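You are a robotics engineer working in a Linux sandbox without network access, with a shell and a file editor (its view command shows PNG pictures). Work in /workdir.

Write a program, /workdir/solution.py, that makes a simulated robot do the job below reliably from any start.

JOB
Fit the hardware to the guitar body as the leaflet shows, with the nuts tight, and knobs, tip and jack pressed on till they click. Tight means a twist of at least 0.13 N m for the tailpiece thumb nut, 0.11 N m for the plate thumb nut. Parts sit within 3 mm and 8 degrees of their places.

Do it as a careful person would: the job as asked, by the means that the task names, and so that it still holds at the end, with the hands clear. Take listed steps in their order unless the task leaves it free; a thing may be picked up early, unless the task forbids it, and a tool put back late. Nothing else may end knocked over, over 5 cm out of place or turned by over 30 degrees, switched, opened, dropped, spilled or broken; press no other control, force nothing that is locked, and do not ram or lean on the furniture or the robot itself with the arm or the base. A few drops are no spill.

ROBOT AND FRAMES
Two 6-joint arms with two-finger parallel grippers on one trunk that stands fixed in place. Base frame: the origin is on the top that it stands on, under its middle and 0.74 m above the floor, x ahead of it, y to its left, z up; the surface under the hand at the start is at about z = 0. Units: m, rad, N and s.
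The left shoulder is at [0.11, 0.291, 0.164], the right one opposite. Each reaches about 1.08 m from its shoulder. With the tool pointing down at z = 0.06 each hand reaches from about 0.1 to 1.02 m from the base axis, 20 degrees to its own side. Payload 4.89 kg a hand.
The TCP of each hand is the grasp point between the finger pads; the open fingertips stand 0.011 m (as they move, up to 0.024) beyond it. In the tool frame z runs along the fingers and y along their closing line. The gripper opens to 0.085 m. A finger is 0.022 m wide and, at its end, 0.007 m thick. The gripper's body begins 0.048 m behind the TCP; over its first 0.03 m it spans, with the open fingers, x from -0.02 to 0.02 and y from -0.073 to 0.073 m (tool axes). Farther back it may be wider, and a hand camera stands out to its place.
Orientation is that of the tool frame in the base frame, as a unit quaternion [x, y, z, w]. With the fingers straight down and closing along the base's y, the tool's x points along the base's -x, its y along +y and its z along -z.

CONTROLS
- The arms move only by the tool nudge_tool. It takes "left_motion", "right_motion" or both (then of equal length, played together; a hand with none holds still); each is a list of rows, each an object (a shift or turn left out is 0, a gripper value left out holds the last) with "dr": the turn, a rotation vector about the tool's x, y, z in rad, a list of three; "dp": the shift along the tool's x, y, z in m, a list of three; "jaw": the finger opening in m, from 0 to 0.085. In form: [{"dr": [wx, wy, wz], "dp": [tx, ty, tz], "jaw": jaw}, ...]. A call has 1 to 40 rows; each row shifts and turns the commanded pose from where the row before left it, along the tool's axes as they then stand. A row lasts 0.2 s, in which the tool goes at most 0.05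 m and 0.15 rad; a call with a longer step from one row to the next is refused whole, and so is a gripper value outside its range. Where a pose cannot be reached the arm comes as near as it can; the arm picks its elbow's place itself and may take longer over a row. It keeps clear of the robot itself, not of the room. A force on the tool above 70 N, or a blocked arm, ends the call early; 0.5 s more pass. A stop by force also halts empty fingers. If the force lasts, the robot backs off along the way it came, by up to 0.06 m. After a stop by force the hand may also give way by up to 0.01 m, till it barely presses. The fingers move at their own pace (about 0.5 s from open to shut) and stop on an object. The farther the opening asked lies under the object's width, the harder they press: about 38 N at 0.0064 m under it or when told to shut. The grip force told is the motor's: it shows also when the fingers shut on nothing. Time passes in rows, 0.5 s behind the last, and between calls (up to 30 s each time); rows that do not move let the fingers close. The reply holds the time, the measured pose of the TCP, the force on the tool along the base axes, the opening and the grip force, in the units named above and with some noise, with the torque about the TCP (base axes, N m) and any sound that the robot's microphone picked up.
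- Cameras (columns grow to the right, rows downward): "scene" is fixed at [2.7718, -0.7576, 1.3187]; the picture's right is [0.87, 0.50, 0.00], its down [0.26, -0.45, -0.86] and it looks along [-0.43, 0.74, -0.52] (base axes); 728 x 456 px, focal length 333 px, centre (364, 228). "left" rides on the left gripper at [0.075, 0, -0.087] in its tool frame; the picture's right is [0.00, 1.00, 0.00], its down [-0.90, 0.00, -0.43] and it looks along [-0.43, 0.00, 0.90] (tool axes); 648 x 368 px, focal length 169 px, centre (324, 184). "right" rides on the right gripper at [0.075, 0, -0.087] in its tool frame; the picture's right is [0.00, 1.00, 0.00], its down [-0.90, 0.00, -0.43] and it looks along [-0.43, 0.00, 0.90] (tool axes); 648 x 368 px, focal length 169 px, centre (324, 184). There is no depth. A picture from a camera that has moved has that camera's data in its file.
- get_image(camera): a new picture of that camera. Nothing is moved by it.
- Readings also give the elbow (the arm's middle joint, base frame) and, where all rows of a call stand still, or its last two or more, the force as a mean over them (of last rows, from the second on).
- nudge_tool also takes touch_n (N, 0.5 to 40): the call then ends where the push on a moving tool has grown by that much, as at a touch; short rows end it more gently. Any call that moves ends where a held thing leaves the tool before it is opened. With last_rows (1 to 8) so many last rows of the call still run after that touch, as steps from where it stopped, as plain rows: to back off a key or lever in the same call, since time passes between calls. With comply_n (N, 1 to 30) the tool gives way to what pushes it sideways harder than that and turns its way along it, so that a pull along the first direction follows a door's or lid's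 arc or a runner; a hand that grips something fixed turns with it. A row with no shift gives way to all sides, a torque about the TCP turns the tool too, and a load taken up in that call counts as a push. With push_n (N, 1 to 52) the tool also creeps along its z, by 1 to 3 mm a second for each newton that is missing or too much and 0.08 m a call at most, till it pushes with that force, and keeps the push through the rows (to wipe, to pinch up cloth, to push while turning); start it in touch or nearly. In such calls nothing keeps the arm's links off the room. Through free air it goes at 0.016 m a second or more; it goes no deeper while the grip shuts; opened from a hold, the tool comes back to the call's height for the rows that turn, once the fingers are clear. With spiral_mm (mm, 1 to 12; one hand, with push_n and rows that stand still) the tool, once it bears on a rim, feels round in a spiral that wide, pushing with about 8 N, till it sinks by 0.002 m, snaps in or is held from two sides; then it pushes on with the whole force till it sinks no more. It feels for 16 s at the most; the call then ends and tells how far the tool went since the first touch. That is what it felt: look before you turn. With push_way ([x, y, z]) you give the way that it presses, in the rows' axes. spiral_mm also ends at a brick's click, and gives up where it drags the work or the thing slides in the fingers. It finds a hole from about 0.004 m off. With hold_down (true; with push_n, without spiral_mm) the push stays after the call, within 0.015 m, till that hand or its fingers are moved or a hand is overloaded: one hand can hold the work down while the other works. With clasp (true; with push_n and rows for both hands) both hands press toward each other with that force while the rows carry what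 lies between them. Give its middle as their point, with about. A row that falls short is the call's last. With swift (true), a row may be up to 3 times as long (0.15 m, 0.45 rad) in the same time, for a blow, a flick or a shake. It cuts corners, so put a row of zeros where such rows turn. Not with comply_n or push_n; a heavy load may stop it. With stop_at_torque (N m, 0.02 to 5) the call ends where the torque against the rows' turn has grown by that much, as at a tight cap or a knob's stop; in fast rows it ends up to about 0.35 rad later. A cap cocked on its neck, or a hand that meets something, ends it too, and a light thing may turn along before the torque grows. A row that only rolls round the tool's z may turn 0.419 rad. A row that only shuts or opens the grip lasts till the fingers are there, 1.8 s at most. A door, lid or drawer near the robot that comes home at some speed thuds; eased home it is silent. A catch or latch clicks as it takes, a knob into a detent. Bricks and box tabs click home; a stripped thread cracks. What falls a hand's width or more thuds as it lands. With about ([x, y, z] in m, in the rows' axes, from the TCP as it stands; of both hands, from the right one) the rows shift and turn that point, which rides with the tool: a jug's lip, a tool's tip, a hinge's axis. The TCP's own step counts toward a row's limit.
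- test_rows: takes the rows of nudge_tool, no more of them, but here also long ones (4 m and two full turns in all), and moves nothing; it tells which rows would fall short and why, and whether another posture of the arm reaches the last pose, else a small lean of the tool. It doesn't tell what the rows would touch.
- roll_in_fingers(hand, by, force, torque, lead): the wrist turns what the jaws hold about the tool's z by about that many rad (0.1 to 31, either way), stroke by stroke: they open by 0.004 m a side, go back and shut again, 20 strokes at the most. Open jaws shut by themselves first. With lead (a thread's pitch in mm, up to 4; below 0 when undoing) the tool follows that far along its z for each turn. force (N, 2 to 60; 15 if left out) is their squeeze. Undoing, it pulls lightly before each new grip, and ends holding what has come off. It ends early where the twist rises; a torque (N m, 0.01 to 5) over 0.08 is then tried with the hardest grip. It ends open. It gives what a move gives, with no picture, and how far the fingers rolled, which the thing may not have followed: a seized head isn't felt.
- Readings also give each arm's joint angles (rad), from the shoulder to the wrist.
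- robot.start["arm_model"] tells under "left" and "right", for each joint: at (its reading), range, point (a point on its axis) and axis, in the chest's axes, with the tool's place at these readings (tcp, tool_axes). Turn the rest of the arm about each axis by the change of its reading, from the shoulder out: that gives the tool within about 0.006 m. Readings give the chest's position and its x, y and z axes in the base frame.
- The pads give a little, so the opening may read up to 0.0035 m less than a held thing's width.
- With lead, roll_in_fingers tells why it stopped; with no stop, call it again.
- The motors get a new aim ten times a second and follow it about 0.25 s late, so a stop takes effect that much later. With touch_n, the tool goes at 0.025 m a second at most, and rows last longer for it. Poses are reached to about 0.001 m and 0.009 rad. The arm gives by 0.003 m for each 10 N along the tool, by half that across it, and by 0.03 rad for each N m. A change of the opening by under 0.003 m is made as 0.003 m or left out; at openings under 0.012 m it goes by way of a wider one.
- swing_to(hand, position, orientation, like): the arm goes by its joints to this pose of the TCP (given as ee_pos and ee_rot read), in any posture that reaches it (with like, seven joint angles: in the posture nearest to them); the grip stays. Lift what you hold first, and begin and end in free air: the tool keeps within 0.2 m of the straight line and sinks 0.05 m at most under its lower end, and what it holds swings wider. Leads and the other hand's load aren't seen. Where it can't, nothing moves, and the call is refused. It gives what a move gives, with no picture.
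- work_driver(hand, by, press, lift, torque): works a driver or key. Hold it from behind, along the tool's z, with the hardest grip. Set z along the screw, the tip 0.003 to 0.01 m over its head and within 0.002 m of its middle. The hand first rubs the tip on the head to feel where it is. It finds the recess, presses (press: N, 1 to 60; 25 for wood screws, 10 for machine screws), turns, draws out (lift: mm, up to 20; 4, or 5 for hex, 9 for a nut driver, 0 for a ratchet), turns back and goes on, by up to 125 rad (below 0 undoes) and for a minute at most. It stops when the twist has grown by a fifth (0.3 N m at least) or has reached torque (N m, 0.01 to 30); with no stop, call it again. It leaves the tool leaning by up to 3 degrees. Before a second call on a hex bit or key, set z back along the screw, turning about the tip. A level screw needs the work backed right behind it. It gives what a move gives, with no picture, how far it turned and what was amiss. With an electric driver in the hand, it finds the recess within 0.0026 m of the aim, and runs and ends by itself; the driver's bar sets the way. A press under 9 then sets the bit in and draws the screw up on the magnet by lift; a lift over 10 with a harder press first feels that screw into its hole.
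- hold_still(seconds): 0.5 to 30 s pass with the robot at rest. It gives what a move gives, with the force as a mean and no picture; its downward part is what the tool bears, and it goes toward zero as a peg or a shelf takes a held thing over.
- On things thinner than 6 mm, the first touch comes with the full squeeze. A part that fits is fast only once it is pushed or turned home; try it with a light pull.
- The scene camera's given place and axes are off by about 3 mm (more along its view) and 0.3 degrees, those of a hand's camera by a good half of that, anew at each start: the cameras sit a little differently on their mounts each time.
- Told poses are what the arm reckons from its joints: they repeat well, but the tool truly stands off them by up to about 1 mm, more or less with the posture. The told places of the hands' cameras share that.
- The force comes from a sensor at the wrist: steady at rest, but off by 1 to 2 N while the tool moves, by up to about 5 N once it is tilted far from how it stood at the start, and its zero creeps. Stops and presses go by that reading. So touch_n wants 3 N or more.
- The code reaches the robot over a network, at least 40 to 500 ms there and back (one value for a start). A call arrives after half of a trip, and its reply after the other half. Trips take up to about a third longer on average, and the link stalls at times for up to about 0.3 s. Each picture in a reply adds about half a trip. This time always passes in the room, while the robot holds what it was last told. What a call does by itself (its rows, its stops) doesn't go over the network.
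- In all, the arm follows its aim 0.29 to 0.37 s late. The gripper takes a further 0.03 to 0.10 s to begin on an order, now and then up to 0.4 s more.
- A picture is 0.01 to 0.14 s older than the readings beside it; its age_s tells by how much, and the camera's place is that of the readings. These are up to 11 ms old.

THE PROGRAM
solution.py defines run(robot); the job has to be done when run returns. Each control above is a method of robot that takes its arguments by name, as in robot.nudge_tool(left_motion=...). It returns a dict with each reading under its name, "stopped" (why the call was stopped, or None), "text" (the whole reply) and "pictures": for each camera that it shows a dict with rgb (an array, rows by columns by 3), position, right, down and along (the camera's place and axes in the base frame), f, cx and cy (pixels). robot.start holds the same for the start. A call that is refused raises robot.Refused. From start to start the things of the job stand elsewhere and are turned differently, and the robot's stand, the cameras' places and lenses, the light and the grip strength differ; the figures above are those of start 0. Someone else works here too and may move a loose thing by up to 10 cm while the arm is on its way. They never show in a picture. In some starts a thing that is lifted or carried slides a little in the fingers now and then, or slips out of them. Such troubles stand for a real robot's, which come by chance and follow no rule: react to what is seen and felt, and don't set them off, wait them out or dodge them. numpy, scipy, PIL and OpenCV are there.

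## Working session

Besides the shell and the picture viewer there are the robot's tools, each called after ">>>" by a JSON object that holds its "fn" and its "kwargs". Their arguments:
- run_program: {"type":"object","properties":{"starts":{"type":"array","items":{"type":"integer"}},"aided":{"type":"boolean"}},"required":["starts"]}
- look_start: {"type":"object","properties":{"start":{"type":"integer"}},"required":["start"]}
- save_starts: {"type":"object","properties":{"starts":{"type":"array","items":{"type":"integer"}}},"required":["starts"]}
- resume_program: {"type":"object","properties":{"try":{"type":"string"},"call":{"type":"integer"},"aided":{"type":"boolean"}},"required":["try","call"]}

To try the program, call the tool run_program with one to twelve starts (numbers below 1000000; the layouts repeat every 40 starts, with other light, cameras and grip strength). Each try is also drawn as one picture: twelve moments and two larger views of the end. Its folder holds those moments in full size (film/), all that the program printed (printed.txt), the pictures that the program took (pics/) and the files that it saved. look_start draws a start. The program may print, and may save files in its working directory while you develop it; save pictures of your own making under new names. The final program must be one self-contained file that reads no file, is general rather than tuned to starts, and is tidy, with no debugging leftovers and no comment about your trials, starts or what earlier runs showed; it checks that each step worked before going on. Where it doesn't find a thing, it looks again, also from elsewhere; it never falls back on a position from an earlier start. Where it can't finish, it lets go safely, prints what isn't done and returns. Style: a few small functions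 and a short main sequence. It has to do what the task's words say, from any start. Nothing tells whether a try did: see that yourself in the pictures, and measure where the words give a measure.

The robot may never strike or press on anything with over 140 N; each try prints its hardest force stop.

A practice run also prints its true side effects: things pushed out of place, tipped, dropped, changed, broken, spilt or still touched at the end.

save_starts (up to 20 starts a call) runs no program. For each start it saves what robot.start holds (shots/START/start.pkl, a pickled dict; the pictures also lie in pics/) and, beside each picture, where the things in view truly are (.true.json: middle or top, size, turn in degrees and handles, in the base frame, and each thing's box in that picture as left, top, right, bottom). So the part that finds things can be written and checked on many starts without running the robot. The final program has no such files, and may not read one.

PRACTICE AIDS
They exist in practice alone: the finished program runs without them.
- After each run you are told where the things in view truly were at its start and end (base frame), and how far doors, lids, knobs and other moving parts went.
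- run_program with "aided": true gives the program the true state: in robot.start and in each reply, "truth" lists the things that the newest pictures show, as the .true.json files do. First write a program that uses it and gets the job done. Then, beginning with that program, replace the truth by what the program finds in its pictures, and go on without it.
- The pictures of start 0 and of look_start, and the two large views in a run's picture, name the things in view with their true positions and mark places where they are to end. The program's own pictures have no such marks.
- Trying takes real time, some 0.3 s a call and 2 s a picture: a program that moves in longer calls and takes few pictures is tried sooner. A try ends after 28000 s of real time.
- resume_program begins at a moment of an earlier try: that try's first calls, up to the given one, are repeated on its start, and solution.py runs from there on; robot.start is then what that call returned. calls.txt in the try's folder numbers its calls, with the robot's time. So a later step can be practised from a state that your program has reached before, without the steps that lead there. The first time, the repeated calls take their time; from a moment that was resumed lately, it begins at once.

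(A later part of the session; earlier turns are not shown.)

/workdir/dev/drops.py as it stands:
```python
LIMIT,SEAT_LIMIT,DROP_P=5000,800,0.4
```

```bash
cd /workdir; ls; wc -l src/*.py dev/tail.py dev/drops.py
```

```text
__pycache__
build.py
dev
devlib.py
mlib.py
pics
runs
shots
sol.py
solution.py
src
src_028
src_029
src_030
start0
vlib.py
  283 src/a_core.py
  143 src/b_arm.py
  116 src/c_body.py
  219 src/d_parts.py
  174 src/e_bench.py
  175 src/f_find.py
  194 src/g_hold.py
  175 src/h_fit.py
  114 dev/tail.py
    1 dev/drops.py
 1594 total
```

```bash
cd /workdir; cat src/a_core.py src/b_arm.py
```

```text
"""Fits the hardware to the guitar body, in the order of the leaflet."""
from contextlib import suppress
from itertools import product

import cv2
import numpy as np
from numpy.lib.stride_tricks import sliding_window_view
from scipy.interpolate import CubicSpline
from scipy.spatial.transform import Rotation

MM = 0.001
X, Y, Z = np.eye(3)
DOWN = np.diag([-1.0, 1.0, -1.0])
RANDOM = np.random.default_rng(0)


class Trouble(Exception):
    """A step did not work. place tells where and how a part was left, if that is known."""

    def __init__(self, text, place=None):
        super().__init__(text)
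        self.place = place


# ---------------------------------------------------------------- geometry

def rot(vector):
    return Rotation.from_rotvec(vector).as_matrix()


def rotvec(matrix):
    return Rotation.from_matrix(matrix).as_rotvec()


def wrap(angle):
    return (angle + np.pi) % (2 * np.pi) - np.pi


def unit(vectors):
    return vectors / np.linalg.norm(vectors, axis=-1, keepdims=True)


def twist_and_lean(matrix):
    """Splits a rotation into a turn about the vertical and the lean that follows it."""
    quat = Rotation.from_matrix(matrix).as_quat()
    twist = wrap(2 * np.arctan2(quat[2], quat[3]))
    return twist, rotvec(matrix @ rot(-twist * Z))


class Pose:
    def __init__(self, p=(0, 0, 0), R=np.eye(3)):
        self.p, self.R = np.array(p, float), np.array(R, float)

    def __matmul__(self, other):
        if isinstance(other, Pose):
            return Pose(self @ other.p, self.R @ other.R)
        return np.asarray(other) @ self.R.T + self.p

    def __add__(self, shift):
        return Pose(self.p + shift, self.R)

    def inv(self):
        return Pose(-self.p @ self.R, self.R.T)

    def at_height(self, z):
        return Pose([*self.p[:2], z], self.R)

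    @property
    def yaw(self):
        return np.arctan2(self.R[1, 0], self.R[0, 0])


def level(p, yaw=0.0):
    return Pose(p, rot(yaw * Z))


def pointing_down(p, yaw=0.0):
    """A tool pose; the fingers close across the direction yaw, and the camera is behind."""
    return Pose(p, rot(yaw * Z) @ DOWN)


class Outline:
    """Edge points and the ways along the edge; the outside is on the right hand, seen from above."""

    def __init__(self, points, ways):
        self.points, self.ways = np.reshape(points, (-1, 3)), np.reshape(ways, (-1, 3))

    def __add__(self, other):
        return Outline(np.vstack([self.points, other.points]), np.vstack([self.ways, other.ways]))

    def __neg__(self):
        return Outline(self.points, -self.ways)

    def moved(self, pose):
        return Outline(pose @ self.points, self.ways @ pose.R.T)

    def cast(self, eye):
        here = cast(self.points, eye)
        return Outline(here, unit(cast(self.points + MM * self.ways, eye) - here + 1e-12))


def cast(points, eye):
    """Points as an eye sees them on the plane z = 0."""
    return eye + (points - eye) * eye[2] / (eye[2] - points[:, 2:])


def mm(*values):
    return np.array(values) * MM


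def along(corners, spacing):
    """Evenly spaced points on the lines from corner to corner."""
    steps = np.diff(corners, axis=0)
    ends = np.cumsum([0, *np.linalg.norm(steps, axis=1)])
    count = max(2, round(ends[-1] / spacing))
    lengths = (np.arange(count) + 0.5) * ends[-1] / count
    line = np.searchsorted(ends, lengths) - 1
    return Outline(corners[line] + (lengths - ends[line])[:, None] * unit(steps[line]), unit(steps[line]))


def rounded(length, width, radius, z=0, x=0, y=0):
    """The corners of a rounded rectangle, or of a circle, from measures in mm."""
    angles = (np.arange(32) + 0.5) * np.pi / 16
    arc = np.column_stack([np.cos(angles), np.sin(angles), np.zeros(32)])
    return (radius * arc + np.sign(arc) * [length / 2 - radius, width / 2 - radius, 0] + [x, y, z]) * MM


def around(corners, spacing):
    return along(np.vstack([corners, corners[:1]]), spacing)


def silhouette(pieces, eye, spacing):
    """The outline that convex pieces show to an eye."""
    ahead = unit(np.vstack(pieces).mean(axis=0) - eye)
    across = unit(np.cross(ahead, np.eye(3)[abs(ahead).argmin()]))

    def flat(points):
        local = (points - eye) @ np.column_stack([across, np.cross(across, ahead), ahead])
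        return (local[:, :2] / local[:, 2:]).astype(np.float32)

    hulls = [piece[cv2.convexHull(flat(piece), returnPoints=False).ravel()] for piece in pieces]
    outlines = []
    for hull in hulls:
        edge = around(hull, spacing)
        shown = np.ones(len(edge.points), bool)
        for other in (flat(other) for other in hulls if other is not hull):
            way, to = unit(np.roll(other, -1, axis=0) - other), flat(edge.points)[:, None] - other
            shown &= (way[:, 0] * to[..., 1] - way[:, 1] * to[..., 0]).min(axis=1) < 0.3 * MM / np.linalg.norm(eye)
        outlines.append(Outline(edge.points[shown], edge.ways[shown]))
    return sum(outlines[1:], outlines[0])


# ---------------------------------------------------------------- pictures

CLEAR_ROWS = 196    # the fingers show below this row of a hand camera


class View:
    """A picture of a hand camera, corrected for the camera's mount and colour cast.

    colours holds, as logarithms, the brightness against the bench top, the redness and the yellowness.
    """

    def __init__(self, picture, mount, balance, zero=0.0):
        self.rgb = picture['rgb'][:CLEAR_ROWS] * np.float32(balance)
        logs = cv2.GaussianBlur(np.log((self.rgb + 10) / 138), (0, 0), 0.5)
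        self.colours = logs @ np.float32([[1 / 3, 1, 0], [1 / 3, -1, 1], [1 / 3, 0, -1]])
        axes = np.column_stack([picture['right'], picture['down'], picture['along']])
        self.camera = Pose(picture['position'] - zero * Z, rot(rotvec(axes))) @ mount
        self.f, self.centre = picture['f'], np.array([picture['cx'], picture['cy']]) - 0.5

    def pixels(self, points, camera=None):
        local = (camera or self.camera).inv() @ points
        return self.centre + self.f * local[..., :2] / np.maximum(local[..., 2:], MM)

    def shows(self, point, margin=0):
        return np.all(abs(self.pixels(point) - [self.centre[0], CLEAR_ROWS / 2]) < [self.centre[0] - margin, CLEAR_ROWS / 2 - margin])

    def plan(self, image, points):
        """The image's values at an array of points."""
        pixels = self.pixels(points)
        return read(image, pixels if pixels.ndim == 3 else pixels[None]).reshape(*pixels.shape[:-1], -1)


def read(image, pixels):
    """The image's values at a 2-D array of pixels; NaN outside of it."""
    values = cv2.remap(image, pixels.astype(np.float32), None, cv2.INTER_LINEAR, borderValue=[np.nan] * 4)
    return values.reshape(*pixels.shape[:2], -1)


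def blueness(view):
    return view.rgb[..., 2] - view.rgb[..., 0]


def brightness(view):
    return 60 * np.log(view.rgb.mean(axis=2) + 10)


def grid(centre, half_x, half_y, cell):
    xs, ys = (np.arange(-round(h / cell), round(h / cell) + 1) * cell for h in (half_x, half_y))
    return np.stack(np.meshgrid(xs, ys, [0.0], indexing='ij'), -1)[:, :, 0] + centre


def edge_field(image, contrast):
    """Edges as complex numbers of size up to 1. The angle is the way in which a grey image falls, or twice the
    direction across an edge in a colour image."""
    down, right = np.gradient(image, axis=(0, 1))
    slope = np.nan_to_num(down + 1j * right).astype(np.complex64)
    power = (abs(slope) ** 2).sum(axis=2) + contrast ** 2
    return -slope[..., 0] / np.sqrt(power) if image.shape[2] == 1 else (slope ** 2).sum(axis=2) / power


def stamp(field, points, cell, margin):
    """For each point, the field's values at that offset from each cell that lies within the field's margin."""
    offsets = np.clip(np.round(points[:, :2] / cell).astype(int), -margin, margin) + margin
    return sliding_window_view(field, np.subtract(field.shape, 2 * margin))[offsets[:, 0], offsets[:, 1]]


def outward(outline):
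    return (outline.ways[:, 1] - 1j * outline.ways[:, 0]).astype(np.complex64)


def sides(outline, yaw):
    """Four rows that tell which of the points face ahead, left, back and right."""
    return np.round((np.angle(outward(outline)) - yaw) / (np.pi / 2)) % 4 == np.arange(4)[:, None]


def find_edges(view, image, outline, camera, reach, contrast):
    """Where, within reach pixels of each point, the image falls most steeply outwards (changes most, if in colour)."""
    at = view.pixels(outline.points, camera)
    way = unit(view.pixels(outline.points + MM * outline.ways, camera) - at + 1e-9) @ [[0, 1], [-1, 0]]
    steps = np.arange(-reach - 1, reach + 1.01, 0.25)
    profile = read(image, at[:, None] + steps[:, None] * way[:, None])
    fall = profile[:, :-8] - profile[:, 8:]
    fall = np.nan_to_num(fall[..., 0] if fall.shape[2] == 1 else np.linalg.norm(fall, axis=2))
    peak = fall.argmax(axis=1)
    top = fall.max(axis=1)
    weight = np.maximum(fall - 0.6 * top[:, None], 0) * (abs(np.arange(fall.shape[1]) - peak[:, None]) <= 5)
    offset = weight @ steps[4:-4] / (weight.sum(axis=1) + 1e-9)
    seen = np.isfinite(profile).all(axis=(1, 2))
    found = seen & (top > contrast) & (peak > 0) & (peak < fall.shape[1] - 1)
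    return seen, found, at + offset[:, None] * way, way


def match(views, channel, shape, pose, play, reaches, contrast, mount_play=(0,) * 6):
    """Moves a pose (and the camera's mount) till a shape lies on the edges in the views.

    shape gives the outline for an eye's place in its frame; play tells how far each of x, y, z and the turns
    about its own axes may be off. Blur makes a thing look a little fatter or thinner, which is allowed for.
    Returns the pose, the share of the outline that was met on all sides, and the change to the mount.
    """
    play = np.concatenate([play, mount_play, [0.2]])
    free = play > 0
    images = [cv2.GaussianBlur(channel(view), (0, 0), 0.6) for view in views]

    def unpack(values):
        change = np.zeros(13)
        change[free] = values * play[free]
        return Pose(pose.p + change[:3], pose.R @ rot(change[3:6])), Pose(change[6:9], rot(change[9:12]))

    def misses(values):
        placed, mount = unpack(values)
        return np.concatenate([((view.pixels(placed @ point, view.camera @ mount) - pixel) * way).sum(axis=1)
                               for view, (point, pixel, way) in zip(views, edges)]) + values[-1] * play[-1]

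    values = np.zeros(free.sum())
    for reach in reaches:
        (placed, mount), edges, shown, facing = unpack(values), [], 0, []
        for view, image in zip(views, images):
            outline = shape(placed.inv() @ view.camera.p).moved(placed)
            seen, found, pixels, ways = find_edges(view, image, outline, view.camera @ mount, reach, contrast)
            edges.append((placed.inv() @ outline.points[found], pixels[found], ways[found]))
            shown += sides(outline, placed.yaw)[:, seen].sum(axis=1)
            facing.append(sides(outline, placed.yaw)[:, found])
        miss = misses(values)
        slopes = np.column_stack([misses(values + 0.01 * e) - miss for e in np.eye(len(values))]) / 0.01
        for _ in range(5):
            weighted = slopes.T / (1 + (miss / (0.2 * reach)) ** 2) / 0.4 ** 2
            values = values - np.linalg.solve(weighted @ slopes + np.eye(len(values)), weighted @ miss + values)
            miss = misses(values)
    placed, mount = unpack(values)
    met = np.hstack(facing)[:, abs(miss) < 0.7].sum(axis=1)
    return placed, np.prod((met + 0.5) / (shown + 1)) ** 0.25, mount


# ---------------------------------------------------------------- arms

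UPPER_ARM, FOREARM, SHOULDER_Z, SIDE_STEP, WRIST, HAND = 0.425, 0.392, 0.164, 0.134, 0.1, 0.242
CAMERA = np.array([0.075, 0, -0.087])
OPEN = 0.085


def finger_tips(opening):
    """How far the fingertips stand beyond the TCP."""
    return np.interp(opening, [0, 0.02, 0.035, 0.05, 0.06, 0.085], [0.024, 0.0242, 0.0233, 0.021, 0.0189, 0.011])


class Arm:
    def __init__(self, robot, side):
        self.robot, self.side = robot, side
        self.inward = -1 if side == 'left' else 1
        self.base = np.array([*robot.start['arm_model'][side]['point'][0][:2], SHOULDER_Z])
        self.mount, self.balance, self.zero, self.fastened = Pose(), np.ones(3), 0.0, False
        self.take(robot.start)

    def take(self, reply, aim=None):
        """Notes the readings. The arm lands a little off its aim, so the aim is reckoned as a running mean."""
        def value(name):
            return np.array(reply[f'{self.side}_{name}'])
        self.pose = Pose(value('ee_pos') - self.zero * Z, Rotation.from_quat(value('ee_rot')).as_matrix())
        self.opening, self.joints = value('width'), value('joint angles')
        self.holding = value('grip_force') > 8 and self.opening > 0.8 * MM
        self.stopped = reply['stopped']
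        self.fastened |= 'snap' in reply['text'].partition('heard')[2]
        way = np.linalg.norm(aim.p - self.aim.p) if aim else 0
        self.arrived = aim and not self.stopped and np.linalg.norm(self.pose.p - aim.p) < 2.5 * MM + 0.015 * way
        self.trust = 1 - 1 / (1.05 + self.trust + (way / 0.06) ** 2) if self.arrived else 1
        aim = aim or self.pose
        self.aim = Pose(aim.p + self.trust * (self.pose.p - aim.p), rot(self.trust * rotvec(self.pose.R @ aim.R.T)) @ aim.R)

    def nudge(self, rows, aim=None, **options):
        self.take(self.robot.nudge_tool(**{f'{self.side}_motion': rows}, **options), aim)

    def look(self):
        return View(self.robot.get_image(camera=self.side)['pictures'][self.side], self.mount, self.balance, self.zero)

    def bearing(self, pose):
        """The direction in which the arm stretches out to a pose."""
        x, y = (pose @ (-HAND * Z) - self.base)[:2]
        return np.arctan2(y, x) - self.inward * np.arcsin(min(SIDE_STEP / np.hypot(x, y), 1))

    def wrist_link(self, pose):
        """The direction of the link that carries the hand."""
        return unit(np.cross(pose.R[:, 2], rot(self.bearing(pose) * Z) @ Y))

    def wrist_turn(self, pose):
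        x, y, _ = -self.wrist_link(pose) @ pose.R
        return np.arctan2(y, x)

    def balls(self, pose):
        """Centres and radii of balls that cover arm and hand at a pose; None if it is out of reach."""
        ahead = rot(self.bearing(pose) * Z) @ X
        aside = self.inward * np.cross(Z, ahead)
        head = pose @ (-HAND * Z)
        wrist = head - WRIST * self.wrist_link(pose) - SIDE_STEP * aside
        span = np.linalg.norm(wrist - self.base)
        if not 0.15 < span < UPPER_ARM + FOREARM - 0.015 or abs(self.wrist_turn(pose)) > 2.9:
            return None
        rise = (np.arctan2((wrist - self.base)[2], (wrist - self.base) @ ahead)
                + np.arccos((span ** 2 + UPPER_ARM ** 2 - FOREARM ** 2) / (2 * span * UPPER_ARM)))
        elbow = self.base + UPPER_ARM * (np.cos(rise) * ahead + np.sin(rise) * Z)
        links = [(self.base, self.base + 0.158 * aside, 0.06), (self.base + SIDE_STEP * aside, elbow + SIDE_STEP * aside, 0.054), (elbow, wrist, 0.045),
                 (wrist, wrist + SIDE_STEP * aside, 0.045), (head, pose @ (-0.11 * Z), 0.045),
                 (pose @ [0, -0.055, -0.065], pose @ [0, 0.055, -0.065], 0.022),
                 (pose @ (CAMERA - 0.02 * Y - 0.01 * Z), pose @ (CAMERA + 0.02 * Y - 0.01 * Z), 0.025)]
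        return (np.vstack([np.linspace(a, b, 20) for a, b, _ in links]), np.repeat([r for _, _, r in links], 20))

    def path(self, start, goal, step):
        """Poses on the straight way to a goal; the wrist turns the way round that its stops allow."""
        (twist, lean), (end_twist, end_lean) = twist_and_lean(start.R @ DOWN), twist_and_lean(goal.R @ DOWN)
        spin = self.wrist_turn(goal) - self.wrist_turn(start) + wrap(self.bearing(goal) - self.bearing(start))
        spin += wrap(end_twist - twist - spin)
        count = int(max(np.linalg.norm(goal.p - start.p) / step, (abs(spin) + np.linalg.norm(end_lean - lean)) / 0.14))
        return [Pose(start.p + t * (goal.p - start.p), rot(lean + t * (end_lean - lean)) @ rot((twist + t * spin) * Z) @ DOWN)
                for t in np.linspace(0, 1, count + 2)[1:]]

    def follow(self, goals, jaw=None, step=0.045, **options):
        poses = [self.aim]
        for goal in goals:
            poses += self.path(poses[-1], goal, step)
        rows = [{'dp': (a.inv() @ b.p).tolist(), 'dr': rotvec(a.R.T @ b.R).tolist()} for a, b in zip(poses, poses[1:])]
        if jaw is not None:
            rows[0]['jaw'] = float(min(jaw, OPEN))
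        for first in range(0, len(rows), 40):
            self.nudge(rows[first:first + 40], poses[:first + 41][-1], **options)
            if self.stopped:
                break

    def go(self, *goals, **options):
        carrying = self.holding and options.get('jaw') is None
        self.follow(goals, **options)
        if not self.arrived and not self.stopped:
            self.follow(goals[-1:], **options)
        if carrying and not self.holding:
            raise Trouble('a part slipped from the fingers', Pose(self.pose.p, self.pose.R @ DOWN))
        if not self.arrived:
            raise Trouble(f'the {self.side} arm did not get there ({self.stopped or "out of reach"})')

    def settle(self, goal):
        """Bobs up and down till the tool stands squarely over a goal."""
        self.go(goal, step=0.015)
        for slack in (0.25, 0.25, 0.25, 0.3, 0.3, 0.35, 0.35, 0.4):
            if np.linalg.norm((self.pose.p - goal.p)[:2]) < slack * MM:
                break
            self.go(goal + 4 * MM * Z, goal)

    def touch(self, goal, beyond, way=-Z, force=5):
        """Goes straight on along a way, till a little beyond a goal or till something is felt. Returns how far short
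        of the goal it ended."""
        self.follow([self.aim + ((goal.p - self.aim.p) @ way + beyond) * way], step=1.5 * MM, touch_n=force)
        return (goal.p - self.pose.p) @ way

    def push(self, force, rows, **options):
        self.nudge([{}] * rows, push_n=force, **options)

    def rise(self, height=0.04):
        """Straight up in one row, which also takes back what is left of a push."""
        self.nudge([{'dp': (height * self.pose.R[2]).tolist()}])

    def jaw(self, opening):
        self.nudge([{'jaw': float(np.clip(opening, 0, OPEN))}], self.aim)

    def elbow_up(self):
        """Swings an arm that stands bent over backwards into the usual posture."""
        if abs(wrap(self.inward * self.joints[0] - self.bearing(self.pose))) < 0.3:
            return
        self.go(pointing_down(self.base + [0.026, -0.22 * self.inward, 0.26]))
        for ahead, out, up in ((0.36, 0, 0.26), (0.3, 0, 0.3), (0.25, -0.05, 0.3), (0.36, 0.05, 0.3), (0.36, 0.2, 0.24)):
            goal = pointing_down(self.base + [ahead, -out * self.inward, up])
            like = [self.inward * self.bearing(goal), -0.3, 0, 1.7, 1.4, np.pi / 2, -self.inward * self.wrist_turn(goal)]
            try:
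                return self.take(self.robot.swing_to(hand=self.side, position=goal.p.tolist(), like=like,
                                                     orientation=Rotation.from_matrix(goal.R).as_quat().tolist()))
            except self.robot.Refused:
                continue
        raise Trouble(f'the {self.side} arm could not be unfolded')
```

```bash
cd /workdir; cat src/c_body.py src/d_parts.py
```

```text
# ---------------------------------------------------------------- the guitar body and the leaflet

# Body frame: on the top face in the middle of the bridge pickup's cavity, x towards the tail.
BODY_TOP = 0.0435
BODY_RIM = np.array([
    (-191.8, -32.7), (-201.6, -48.0), (-230.0, -82.7), (-251.4, -107.9), (-250.9, -120.6), (-238.7, -130.7),
    (-217.5, -134.1), (-169.5, -129.4), (-128.3, -122.0), (-104.7, -121.9), (-75.0, -124.9), (-17.5, -141.1),
    (16.5, -152.7), (50.8, -164.1), (77.9, -166.0), (110.8, -162.3), (144.5, -149.5), (167.3, -129.9),
    (176.8, -118.2), (185.6, -105.8), (194.4, -86.7), (200.4, -63.2), (202.3, -42.2), (202.5, -12.2),
    (202.8, 20.8), (196.5, 83.3), (171.9, 127.8), (137.4, 156.2), (111.5, 163.6), (69.6, 164.5), (43.3, 158.5),
    (1.6, 141.8), (-20.7, 126.6), (-43.3, 119.3), (-64.3, 119.2), (-82.0, 122.1), (-107.6, 130.8),
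    (-137.0, 126.8), (-149.8, 114.3), (-153.2, 90.6), (-154.7, 72.6), (-155.5, 57.7), (-158.5, 36.7)]) * MM
NECK_POCKET = mm((-153, 27.9, 0), (-124.3, 27.9, 0), (-124.3, -27.9, 0), (-178, -27.9, 0))
CAVITIES = {'cream pickup': rounded(36.1, 87, 0.1, x=-86), 'black pickup': rounded(36.1, 87, 0.1),
            'control plate': rounded(115.5, 24.5, 0.1, x=76.1, y=96.9), 'barrel jack': rounded(13.6, 13.6, 6.8, x=151.1, y=-75.2)}
CAVITY_FLOOR = BODY_TOP - 0.0156
POSTS = [(46, -37, 21), (46, 37, 21), (96, -41, 25), (96, 41, 25), (0, 97, 11), (152, 97, 11)]
SHAFTS = [(u, 97, 18) for u in (28, 56, 88, 120)]


def body_outline(fitted):
    """The edges of the blue top face that the fitted parts leave bare."""
    lengths = np.cumsum([0, *np.linalg.norm(np.diff(BODY_RIM, axis=0), axis=1)])
    curve = CubicSpline(lengths, np.column_stack([BODY_RIM, np.zeros(len(BODY_RIM))]))
    stations = np.arange(0, lengths[-1], 10 * MM)
    return sum((-around(corners, 6 * MM) for name, corners in CAVITIES.items() if name not in [seat.part.name for seat in fitted]),
               Outline(curve(stations), unit(curve(stations, 1))) + along(NECK_POCKET, 7 * MM))


def body_relief(fitted):
    """The height of the body with the fitted parts, for each square millimetre of its frame."""
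    shapes = [(BODY_RIM, BODY_TOP)] + [(corners, CAVITY_FLOOR) for corners in (NECK_POCKET, *CAVITIES.values())]
    solids = [seat.home @ piece for seat in fitted for piece in seat.part.pieces]
    solids += [rounded(6, 6, 3, z, u, v) for u, v, z in POSTS + SHAFTS * any(seat.part is PLATE for seat in fitted)]
    shapes += sorted(((cv2.convexHull(np.float32(solid[:, :2]))[:, 0], BODY_TOP + solid[:, 2].max()) for solid in solids),
                     key=lambda shape: shape[1])
    relief = np.zeros((600, 600))
    for corners, height in shapes:
        cv2.fillPoly(relief, [np.int32(np.round(corners[:, 1::-1] / MM + 300))], height)
    return relief


SLIDE = (0.02, 0.02, 0, 0, 0, 0.1)      # the play of a thing that lies flat at a known height


def spot_body(view, outline):
    """The body's pose from a picture that shows most of it, or None."""
    cell, margin = 4 * MM, 70
    places = grid([0.58, 0.25, BODY_TOP], 0.2 + margin * cell, 0.3 + margin * cell, cell)
    field = edge_field(view.plan(cv2.GaussianBlur(blueness(view), (0, 0), 1.5), places), 4)
    best, pose = -np.inf, None
    for yaw in np.radians(np.arange(0, 360, 3)):
        turned = outline.moved(level(np.zeros(3), yaw))
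        scores = np.tensordot(outward(turned).conj(), stamp(field, turned.points, cell, margin), 1).real
        if scores.max() > best:
            best, pose = scores.max(), level(places[margin:-margin, margin:-margin].reshape(-1, 3)[scores.argmax()], yaw)
    pose, share, _ = match([view], blueness, lambda eye: outline, pose, SLIDE, (5, 3, 2), 10)
    return pose if share > 0.5 else None


def white_balance(view):
    """The gains that make the bench top, the greyest thing in a view from high up, mid grey."""
    samples = view.plan(view.rgb, grid([0.55, view.camera.p[1], 0], 0.22, 0.5, 0.01)).reshape(-1, 3) + 1
    samples = samples[np.isfinite(samples[:, 0])]
    grey = np.ones(3)
    for _ in range(3):
        tint = np.log(samples / grey).std(axis=1)
        grey = np.median(samples[tint <= np.percentile(tint, 35)], axis=0)
    return 128 / grey


# Leaflet frame: on the bench under the middle of the top edge, x towards the reader.
LEAFLET_LEAN, LEAFLET_HALF, LEAFLET_LENGTH = np.radians(29.5), 0.213, 0.303
LEAFLET_FACE = Pose([0, 0, 0.264], rot((np.pi / 2 - LEAFLET_LEAN) * Y))     # x down the sheet, z out of it
LEAFLET_PROP = Pose([0.036, 0, 0.2], rot(np.radians(112) * Y))


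def spot_leaflet(view):
    """The leaflet's pose, or None: a bright top edge over a dark title, on a sheet full of print."""
    light = brightness(view)
    ink = np.minimum(cv2.morphologyEx(light, cv2.MORPH_BLACKHAT, np.ones((9, 9))) / 30, 1)
    glint = np.minimum(cv2.morphologyEx(light, cv2.MORPH_TOPHAT, np.ones((5, 5))) / 15, 1)
    ink, glint = cv2.GaussianBlur(ink, (0, 0), 1.5), cv2.GaussianBlur(glint, (0, 0), 0.8)
    across, title = np.linspace(-0.2, 0.2, 21), np.linspace(-0.195, 0.158, 21)
    cues = [(glint, 0, across, 1), (ink, 0, across, -1), (ink, -0.01, across, -1), (ink, 0.016, title, 1),
            (ink, 0.026, title, 1), (ink, 0.02, [-0.195, -0.185, 0.148, 0.158], 0.5),
            (ink, 0.02, [-0.212, -0.209, 0.172, 0.18, 0.19, 0.2], -0.7),
            (glint, 0, [-0.208, -0.2, 0.2, 0.208], 0.3), (glint, 0, [-0.23, -0.222, 0.222, 0.23], -0.3)]

    def score(places, yaw):
        total = 0
        for image, down, sideways, weight in cues:
            points = level(np.zeros(3), yaw) @ LEAFLET_FACE @ np.array([[down, y, 0] for y in sideways])
            total += weight * np.nan_to_num(view.plan(image, places.reshape(-1, 1, 3) + points)).mean(axis=(1, 2))
        return total

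    pose = level([0.22, 0.17, 0])
    for places, yaws in ((grid(0, 0.15, 0.33, 4 * MM)[:, ::2], np.arange(-24, 25, 1.5)),
                         (grid(0, 0.012, 0.08, 1.5 * MM)[:, ::2], np.arange(-2.5, 2.6, 0.5))):
        places, yaws = places + pose.p, pose.yaw + np.radians(yaws)
        scores = np.array([score(places, yaw) for yaw in yaws])
        turn, place = np.unravel_index(scores.argmax(), scores.shape)
        pose = level(places.reshape(-1, 3)[place], yaws[turn])
    return pose if scores.max() > 0.9 else None


def gap_to_leaflet(balls, leaflet):
    """The least gap between some balls and the sheet or the prop behind it."""
    centres, radii = balls
    gaps = []
    for face, length, half in ((LEAFLET_FACE, LEAFLET_LENGTH, LEAFLET_HALF), (LEAFLET_PROP, 0.215, 0.115)):
        local = (leaflet @ face).inv() @ centres
        gaps.append(np.linalg.norm(local - np.clip(local, [0, -half, -4 * MM], [length, half, 0]), axis=1) - radii)
    return np.min(gaps)


# ---------------------------------------------------------------- the parts

BOARD_TOP = 0.009


def slab(length, width, radius, low, high, bevel=0):
    return np.vstack([rounded(length - 2 * inset, width - 2 * inset, radius - inset, z)
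                      for inset, z in {(0, low), (0, high - bevel), (bevel, high)}])


def drum(diameter, low, high, bevel=0):
    return slab(diameter, diameter, diameter / 2, low, high, bevel)


class Part:
    """A kind of part. Its frame lies in its middle, with x along it and z up as it is fitted.

    pieces are convex; depth is how far the fingers reach down its sides; colour and spread are in the units of
    View.colours; marks are places (x, z) on its top or bottom that differ from the rest of it by about tint, and so
    tell which way round it lies, unless it is symmetric; gains tell what brightness, redness and yellowness count
    for in its edges.
    """

    def __init__(self, name, pieces, depth, colour, spread, marks, tint=(-0.3, 0, 0), gains=(100, 170, 170), symmetric=False):
        self.name, self.pieces, self.depth, self.symmetric = name, pieces, depth * MM, symmetric
        self.colour, self.spread, self.gains = np.float32([colour, spread, gains])
        self.marks, self.tint = np.insert(mm(*marks), 1, 0, axis=1), np.array(tint)
        self.corners = np.vstack(pieces)
        self.size, self.top = np.ptp(self.corners, axis=0), self.corners[:, 2].max()
        self.round = self.size[0] < 0.03
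        self.cell = max(self.size[0] / 40, 1.25 * MM)

    def under(self, turn):
        """How far its lowest point lies under its middle."""
        return -(self.corners @ turn[2]).min()

    def foot(self, pose):
        return pose.p[2] - self.under(pose.R)

    def standing(self, pose, floor):
        """A pose set upright on a floor."""
        return level([*pose.p[:2], floor + self.under(np.eye(3))], pose.yaw)

    def rests(self):
        """The ways in which it can lie, each with the turns about the vertical that look different."""
        yaws = np.arange(0, np.pi, 3.6 * self.cell / self.size.max())
        if self.round:
            lying = [(rot(lean * Y), [*yaws, *yaws + np.pi]) for lean in [np.pi / 2] + [1.31] * (self is JACK)]
            rests = [(np.eye(3), [0]), *lying, (rot(np.pi * X), [0])]
        else:
            rests = [(rot(lean * X), yaws) for lean in [0, *([1.1, -1.1] if self is PLATE else [np.pi / 2]), np.pi]]
        return rests[:-1] if self.symmetric else rests

    def rolls(self, turn):
        return self.round and abs(turn[2, 2]) < 0.7

    def upper_side(self, turn):
        """The way in which the side that is up faces, in its own frame."""
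        up = turn[2] * [self.rolls(turn), not self.round and self is not PLATE, 1]
        return unit(up * (abs(up) == abs(up).max()))

    def edges(self, turn, eye=None):
        """The edges that show best: the rim of the side that is up, but the silhouette of a round part that lies."""
        over = 0.25 * self.upper_side(turn)
        eye, spacing = over if eye is None else eye, 1.3 * self.cell
        if self is JACK and over[2] < 0:
            return silhouette(self.pieces, eye, spacing) + silhouette(self.pieces[1:], over, spacing)
        return silhouette(self.pieces[:1] if self is PLATE else self.pieces, eye if self.rolls(turn) else over, spacing)

    def face(self, turn):
        """Points on the side that is up, as it is turned. Only there its own colour shows: steep sides mirror the ground."""
        if self.rolls(turn):
            points = np.vstack([piece * [1, 1, 0.5] + piece[:, 2].mean() / 2 * Z for piece in self.pieces])
            return points[unit(points * [1, 1, 0]) @ turn[2] > 0.8] @ turn.T
        rim, up = self.edges(turn), self.upper_side(turn)
        inset = 8.5 * MM if self is PLATE and up[2] > 0 else min(2.5 * MM, self.size[1] / 6)
        return (rim.points - inset * np.cross(rim.ways, up)) @ turn.T

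    def likeness(self, seen, turn):
        """How near some colours come to that of the side that is up. Both pickups are black underneath."""
        model = BLACK_PICKUP if self is CREAM_PICKUP and turn[2, 2] < -0.7 else self
        return np.float32(np.nan_to_num(1 / (1 + (((seen - model.colour) / model.spread) ** 4).sum(axis=-1))))


PICKUP, POLES = [slab(86, 35, 5, -14, 14, 1.5)], [(x, 14) for x in np.linspace(-23, 23, 6)]
FRAME = ([np.vstack([rounded(101, 7, 1, 4, y=21.5 * s), rounded(101, 5, 1, -4, y=22.5 * s)]) for s in (-1, 1)]
         + [np.vstack([rounded(7, 50, 1, 4, x=47 * s), rounded(5, 50, 1, -4, x=48 * s)]) for s in (-1, 1)])
STEEL = (-0.25, 0.05, 0.06), (0.9, 0.16, 0.22)
CREAM_PICKUP = Part('cream pickup', PICKUP, 10, (0.3, 0.06, 0.11), (0.5, 0.12, 0.13), POLES, (-0.15, 0, 0))
BLACK_PICKUP = Part('black pickup', PICKUP, 10, (-1.0, 0, 0), (0.9, 0.15, 0.15), POLES, (0.15, 0, 0))
RING = Part('pickup ring', FRAME, 6.5, (0.45, 0.02, -0.01), (0.5, 0.1, 0.1), [(-25, 4), (0, 4), (25, 4)], symmetric=True)
COLLAR = Part('bridge collar', [drum(15.2, -4, 4, 1.5)], 6.5, (-0.2, 0.23, 0.7), (0.9, 0.14, 0.35), [(0, 4)], symmetric=True)
TAILPIECE = Part('tailpiece', [slab(106, 18, 5, -6.5, 6.5, 0.7)], 11, (-1.15, -0.02, -0.02), (0.85, 0.15, 0.15), [(-41, 6.5), (41, 6.5)],
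                 symmetric=True)
BRIDGE = Part('guitar bridge', [slab(92, 14, 3, -7, 3), slab(60, 7, 0.5, 3, 7)], 12, (-0.35, 0.08, 0.3), (0.9, 0.17, 0.45),
              [(x, 5.5) for x in np.linspace(-25, 25, 6)], (0, 0, 0.3))
TAIL_NUT = Part('tailpiece thumb nut', [drum(18.6, -5.5, 5.5, 1.3)], 7, *STEEL, [(0, 5.5)], symmetric=True)
JACK = Part('barrel jack', [drum(20.7, 2, 10.5, 0.6), drum(13, -10, 2)], 8, *STEEL, [(0, 10.5)])
PLATE = Part('control plate', [slab(174, 34, 11, -4, -1.3, 0.9), slab(112, 22, 8, -15, -4)], 5.7, (0.1, 0.03, 0.01), (0.65, 0.1, 0.12),
             [(23, 0.1), (-9, 0.1), (48, -15)], [(-0.3, 0, 0), (-0.3, 0, 0), (0, 0.15, 0)])
PLATE_NUT = Part('plate thumb nut', [drum(16, -5, 5, 1.3)], 6.5, (-1.4, 0.02, -0.02), (0.85, 0.2, 0.2), [(0, 5)], symmetric=True)
TIP = Part('switch tip', [drum(11.5, -8.2, 8.2, 2.5)], 12, (-0.7, 1.05, -0.02), (0.8, 0.5, 0.22), [(0, -8.2)])
KNOB = Part('guitar knob', [drum(20, -8.5, 8.5, 2.4)], 12, (-0.3, 0.46, 0.9), (0.7, 0.2, 0.45), [(0, -8.5)], gains=(130, 60, 60))
NUTS = TAIL_NUT, PLATE_NUT      # they look alike from both sides, but take the thread from one side only
LOOKALIKES = {CREAM_PICKUP: BLACK_PICKUP, TAIL_NUT: JACK}


def mosaic(part, turn, views, places):
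    """The edges and the part's colour at some places, summed over the views, and their weight: steep views count most."""
    edges, like, total = 0, 0, 0
    for view in views:
        plan = view.plan(view.colours, places)
        weight = np.float32(unit(view.camera.p - places)[..., 2] ** 6 * np.isfinite(plan[..., 0]))
        edges += weight * edge_field(plan * part.gains, 3)
        like, total = like + weight * part.likeness(plan, turn), total + weight
    return edges, like, total


def rate(outline, face, yaw, edges, like, cell, margin):
    """For each cell, how well edges run along each of the four sides of an outline, and how right the face's colour is."""
    facing = sides(outline, yaw)
    weights = np.complex64(facing / np.maximum(facing.sum(axis=1, keepdims=True), 1) * outward(outline).conj() ** 2)
    return np.vstack([np.tensordot(weights, stamp(edges, outline.points, cell, margin), 1).real,
                      stamp(like, face[::2], cell, margin).mean(axis=0, keepdims=True)])


def spot(part, views, centre, half, floors):
    """Scores and rough poses of what looks like the part round a centre, the best first.

    In a small field each view is held against the outline that it would show, in a wide one all against that from above.
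    """
    groups = [([view], view.camera.p) for view in views] if max(half) < 0.05 else [(views, None)]
    cell, margin = part.cell, int(0.65 * np.linalg.norm(part.size) / part.cell)
    found = []
    for (rest, yaws), floor in product(part.rests(), floors):
        middle = np.array([*centre[:2], floor + part.under(rest)])
        rim = (part.edges(rest).points @ rest[2]).mean() * Z
        places = grid(middle + rim, *np.add(half, margin * cell), cell)
        layers = [mosaic(part, rest, group, places) for group, _ in groups]
        total, scores = 0.05 + sum(layer[2] for layer in layers), []
        for yaw in yaws:
            turn, rates = rot(yaw * Z) @ rest, 0
            face = part.face(turn) - rim
            for (edges, like, _), (_, eye) in zip(layers, groups):
                eye = 0.25 * Z if eye is None else eye - middle
                outline = part.edges(turn, eye @ turn).moved(Pose(-rim, turn)).cast(eye - rim)
                rates = rates + rate(outline, cast(face, eye - rim), yaw, edges / total, like / total, cell, margin)
            scores.append(np.prod(np.maximum(rates[:4], 0.03), axis=0) ** 0.25 * rates[4])
        best, turn = np.max(scores, axis=0), np.argmax(scores, axis=0)
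        found += [(best[i, j], Pose(places[i + margin, j + margin] - rim, rot(yaws[turn[i, j]] * Z) @ rest))
                  for i, j in np.argwhere((best > 0.1) & (best == cv2.dilate(best, np.ones((11, 11)))))]
    return sorted(found, key=lambda entry: -entry[0])


def fit(part, views, pose, tilted=False):
    """Refines a rough pose, on the level or tilted. Returns a score, made of edges, colour and marks, and the pose."""
    turns = np.multiply([0.1 if part.round else 3 * part.size[1], 0.1, 0.1 * (not part.round)], tilted or np.round(abs(pose.R[2])))
    fitted, share, _ = match(views, lambda view: view.colours * part.gains, lambda eye: part.edges(pose.R, eye), pose,
                             (0.003, 0.003, 0.002 * tilted, *turns), (3, 2, 2, 1.5) if part.round else (4, 3, 3, 2, 2, 1.5), 6)
    face, like, marked = fitted @ (part.face(pose.R) @ pose.R), [], []
    slant, hidden = (-0.3, 0.2) if part is BRIDGE else (0.3, 0.5)     # its saddles stand out, and show from the side too
    for view in views:
        colours = view.plan(view.colours, face)
        like += [*part.likeness(colours[np.isfinite(colours[:, 0])], pose.R)]
        tints = view.plan(view.colours, fitted @ part.marks) - np.nanmedian(colours, axis=0)
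        shown = unit(fitted.inv() @ view.camera.p)[2] * np.sign(part.marks[:, 2]) > slant
        marked += [*((tints * part.tint).sum(axis=1) / (part.tint ** 2).sum(axis=-1))[shown]]
    marked = np.maximum(np.nanmean(marked), 0) if np.isfinite(marked).any() else hidden
    fitted.why = share, np.mean(like), marked
    return np.nan_to_num(share ** 2 * np.mean(like) * (0.5 + marked / (1 + marked))), fitted


def tumble(part, views, pose):
    """Seeks a leaning pose near a rough one: varies it at random, round after round, and keeps the trials that fit best."""
    rim, face, up = part.edges(pose.R), part.face(pose.R)[::2] @ pose.R, part.upper_side(pose.R)
    facing = unit(sides(rim.moved(pose), pose.yaw) + 1e-9) ** 2
    spread = [0.8, 0.8, 0, 0.01, 0.01, 0.01] if part.round else [1, 0.4, 0.2, 0.02, 0.02, 0.02]
    likes, turns, places = [part.likeness(view.colours, pose.R) for view in views], pose.R[None], pose.p[None]
    for blur in np.linspace(2.5, 1, 6):
        fields = [edge_field(cv2.GaussianBlur(view.colours * part.gains, (0, 0), blur), 3) for view in views]
        for _ in range(4):
            parents, pivots = RANDOM.integers(len(places), size=500), RANDOM.choice(rim.points, 500)[..., None]
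            steps = RANDOM.normal(0, spread, (500, 6)) * RANDOM.integers(2, size=(500, 6)) * RANDOM.random((500, 1)) ** 2 * (blur - 0.6) / 1.6
            turned = turns[parents] @ rot(steps[:, :3])
            places = np.vstack([places, places[parents] + ((turns[parents] - turned) @ pivots)[..., 0] + steps[:, 3:]])
            turns, met, like = np.vstack([turns, turned]), [], 0
            for view, field, image in zip(views, fields, likes):
                here, ahead, inside = (view.pixels(points @ turns.transpose(0, 2, 1) + places[:, None])
                                       for points in (rim.points, rim.points + MM * rim.ways, face))
                edges = read(np.dstack([field.real, field.imag]), here) @ [1, 1j]
                met.append(np.nan_to_num(edges * (unit(ahead - here + 1e-9) @ [1, 1j]) ** 2).real @ facing.T)
                like += np.nan_to_num(read(image, inside)).mean(axis=(1, 2))
            scores = np.sqrt(np.maximum(np.hstack(met), 0) + 0.1).mean(axis=1) ** 2 * like
            best = np.argsort(-scores * (turns[:, 2] @ up > (0.15 if part is PLATE else 0.71)))[:40]
            turns, places = turns[best], places[best]
    return Pose(places[0], turns[0])


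def recognise(part, views, centre, floors):
    """Scores and poses that a part may have near a centre, in views from close by."""
    found = spot(part, views, centre, [0.02 if part.round else 0.03] * 2, floors)
    kinds = [[pose for _, pose in found if round(pose.R[2, 2]) == up] for up in (1, 0, -1)]
    rough = [pose for poses in kinds for pose in poses[:4]]
    rough += [part.standing(pose, part.foot(pose)) for pose in rough if pose.R[2, 2] < -0.7]
    rough += [Pose(pose.p, rot(np.pi * Z) @ pose.R) for pose in rough if part is PLATE or round(pose.R[2, 2]) == 0]
    results = [fit(part, views, pose) for pose in rough]
    leaning = [pose for pose in rough if part.rolls(pose.R)]
    if not part.round or all(score < 0.6 for score, _ in results):
        leaning += [tumble(part, views, pose) for poses in kinds for pose in poses[:2] if not part.rolls(pose.R)]
    if part is PLATE:
        leaning += [pose @ Pose(-5.3 * MM * Z, rot(np.pi * X)) for pose in leaning]
        leaning += [pose @ level(0 * Z, np.pi) for pose in leaning]
    for score, pose in (fit(part, views, pose, tilted=True) for pose in leaning):
        clearly = not part.round and abs(pose.R[2, :2 if part in (RING, PLATE) else 1]).max() > 0.07 or part.rolls(pose.R)
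        afloat = max(part.foot(pose) - max(floors) - (0.014 if part.round and pose.R[2, 2] > 0.95 else 0.005), 0)
        results.append(((0.9 if clearly else 0.72) * score / (1 + (afloat / 0.005) ** 2), pose))
    return results
```

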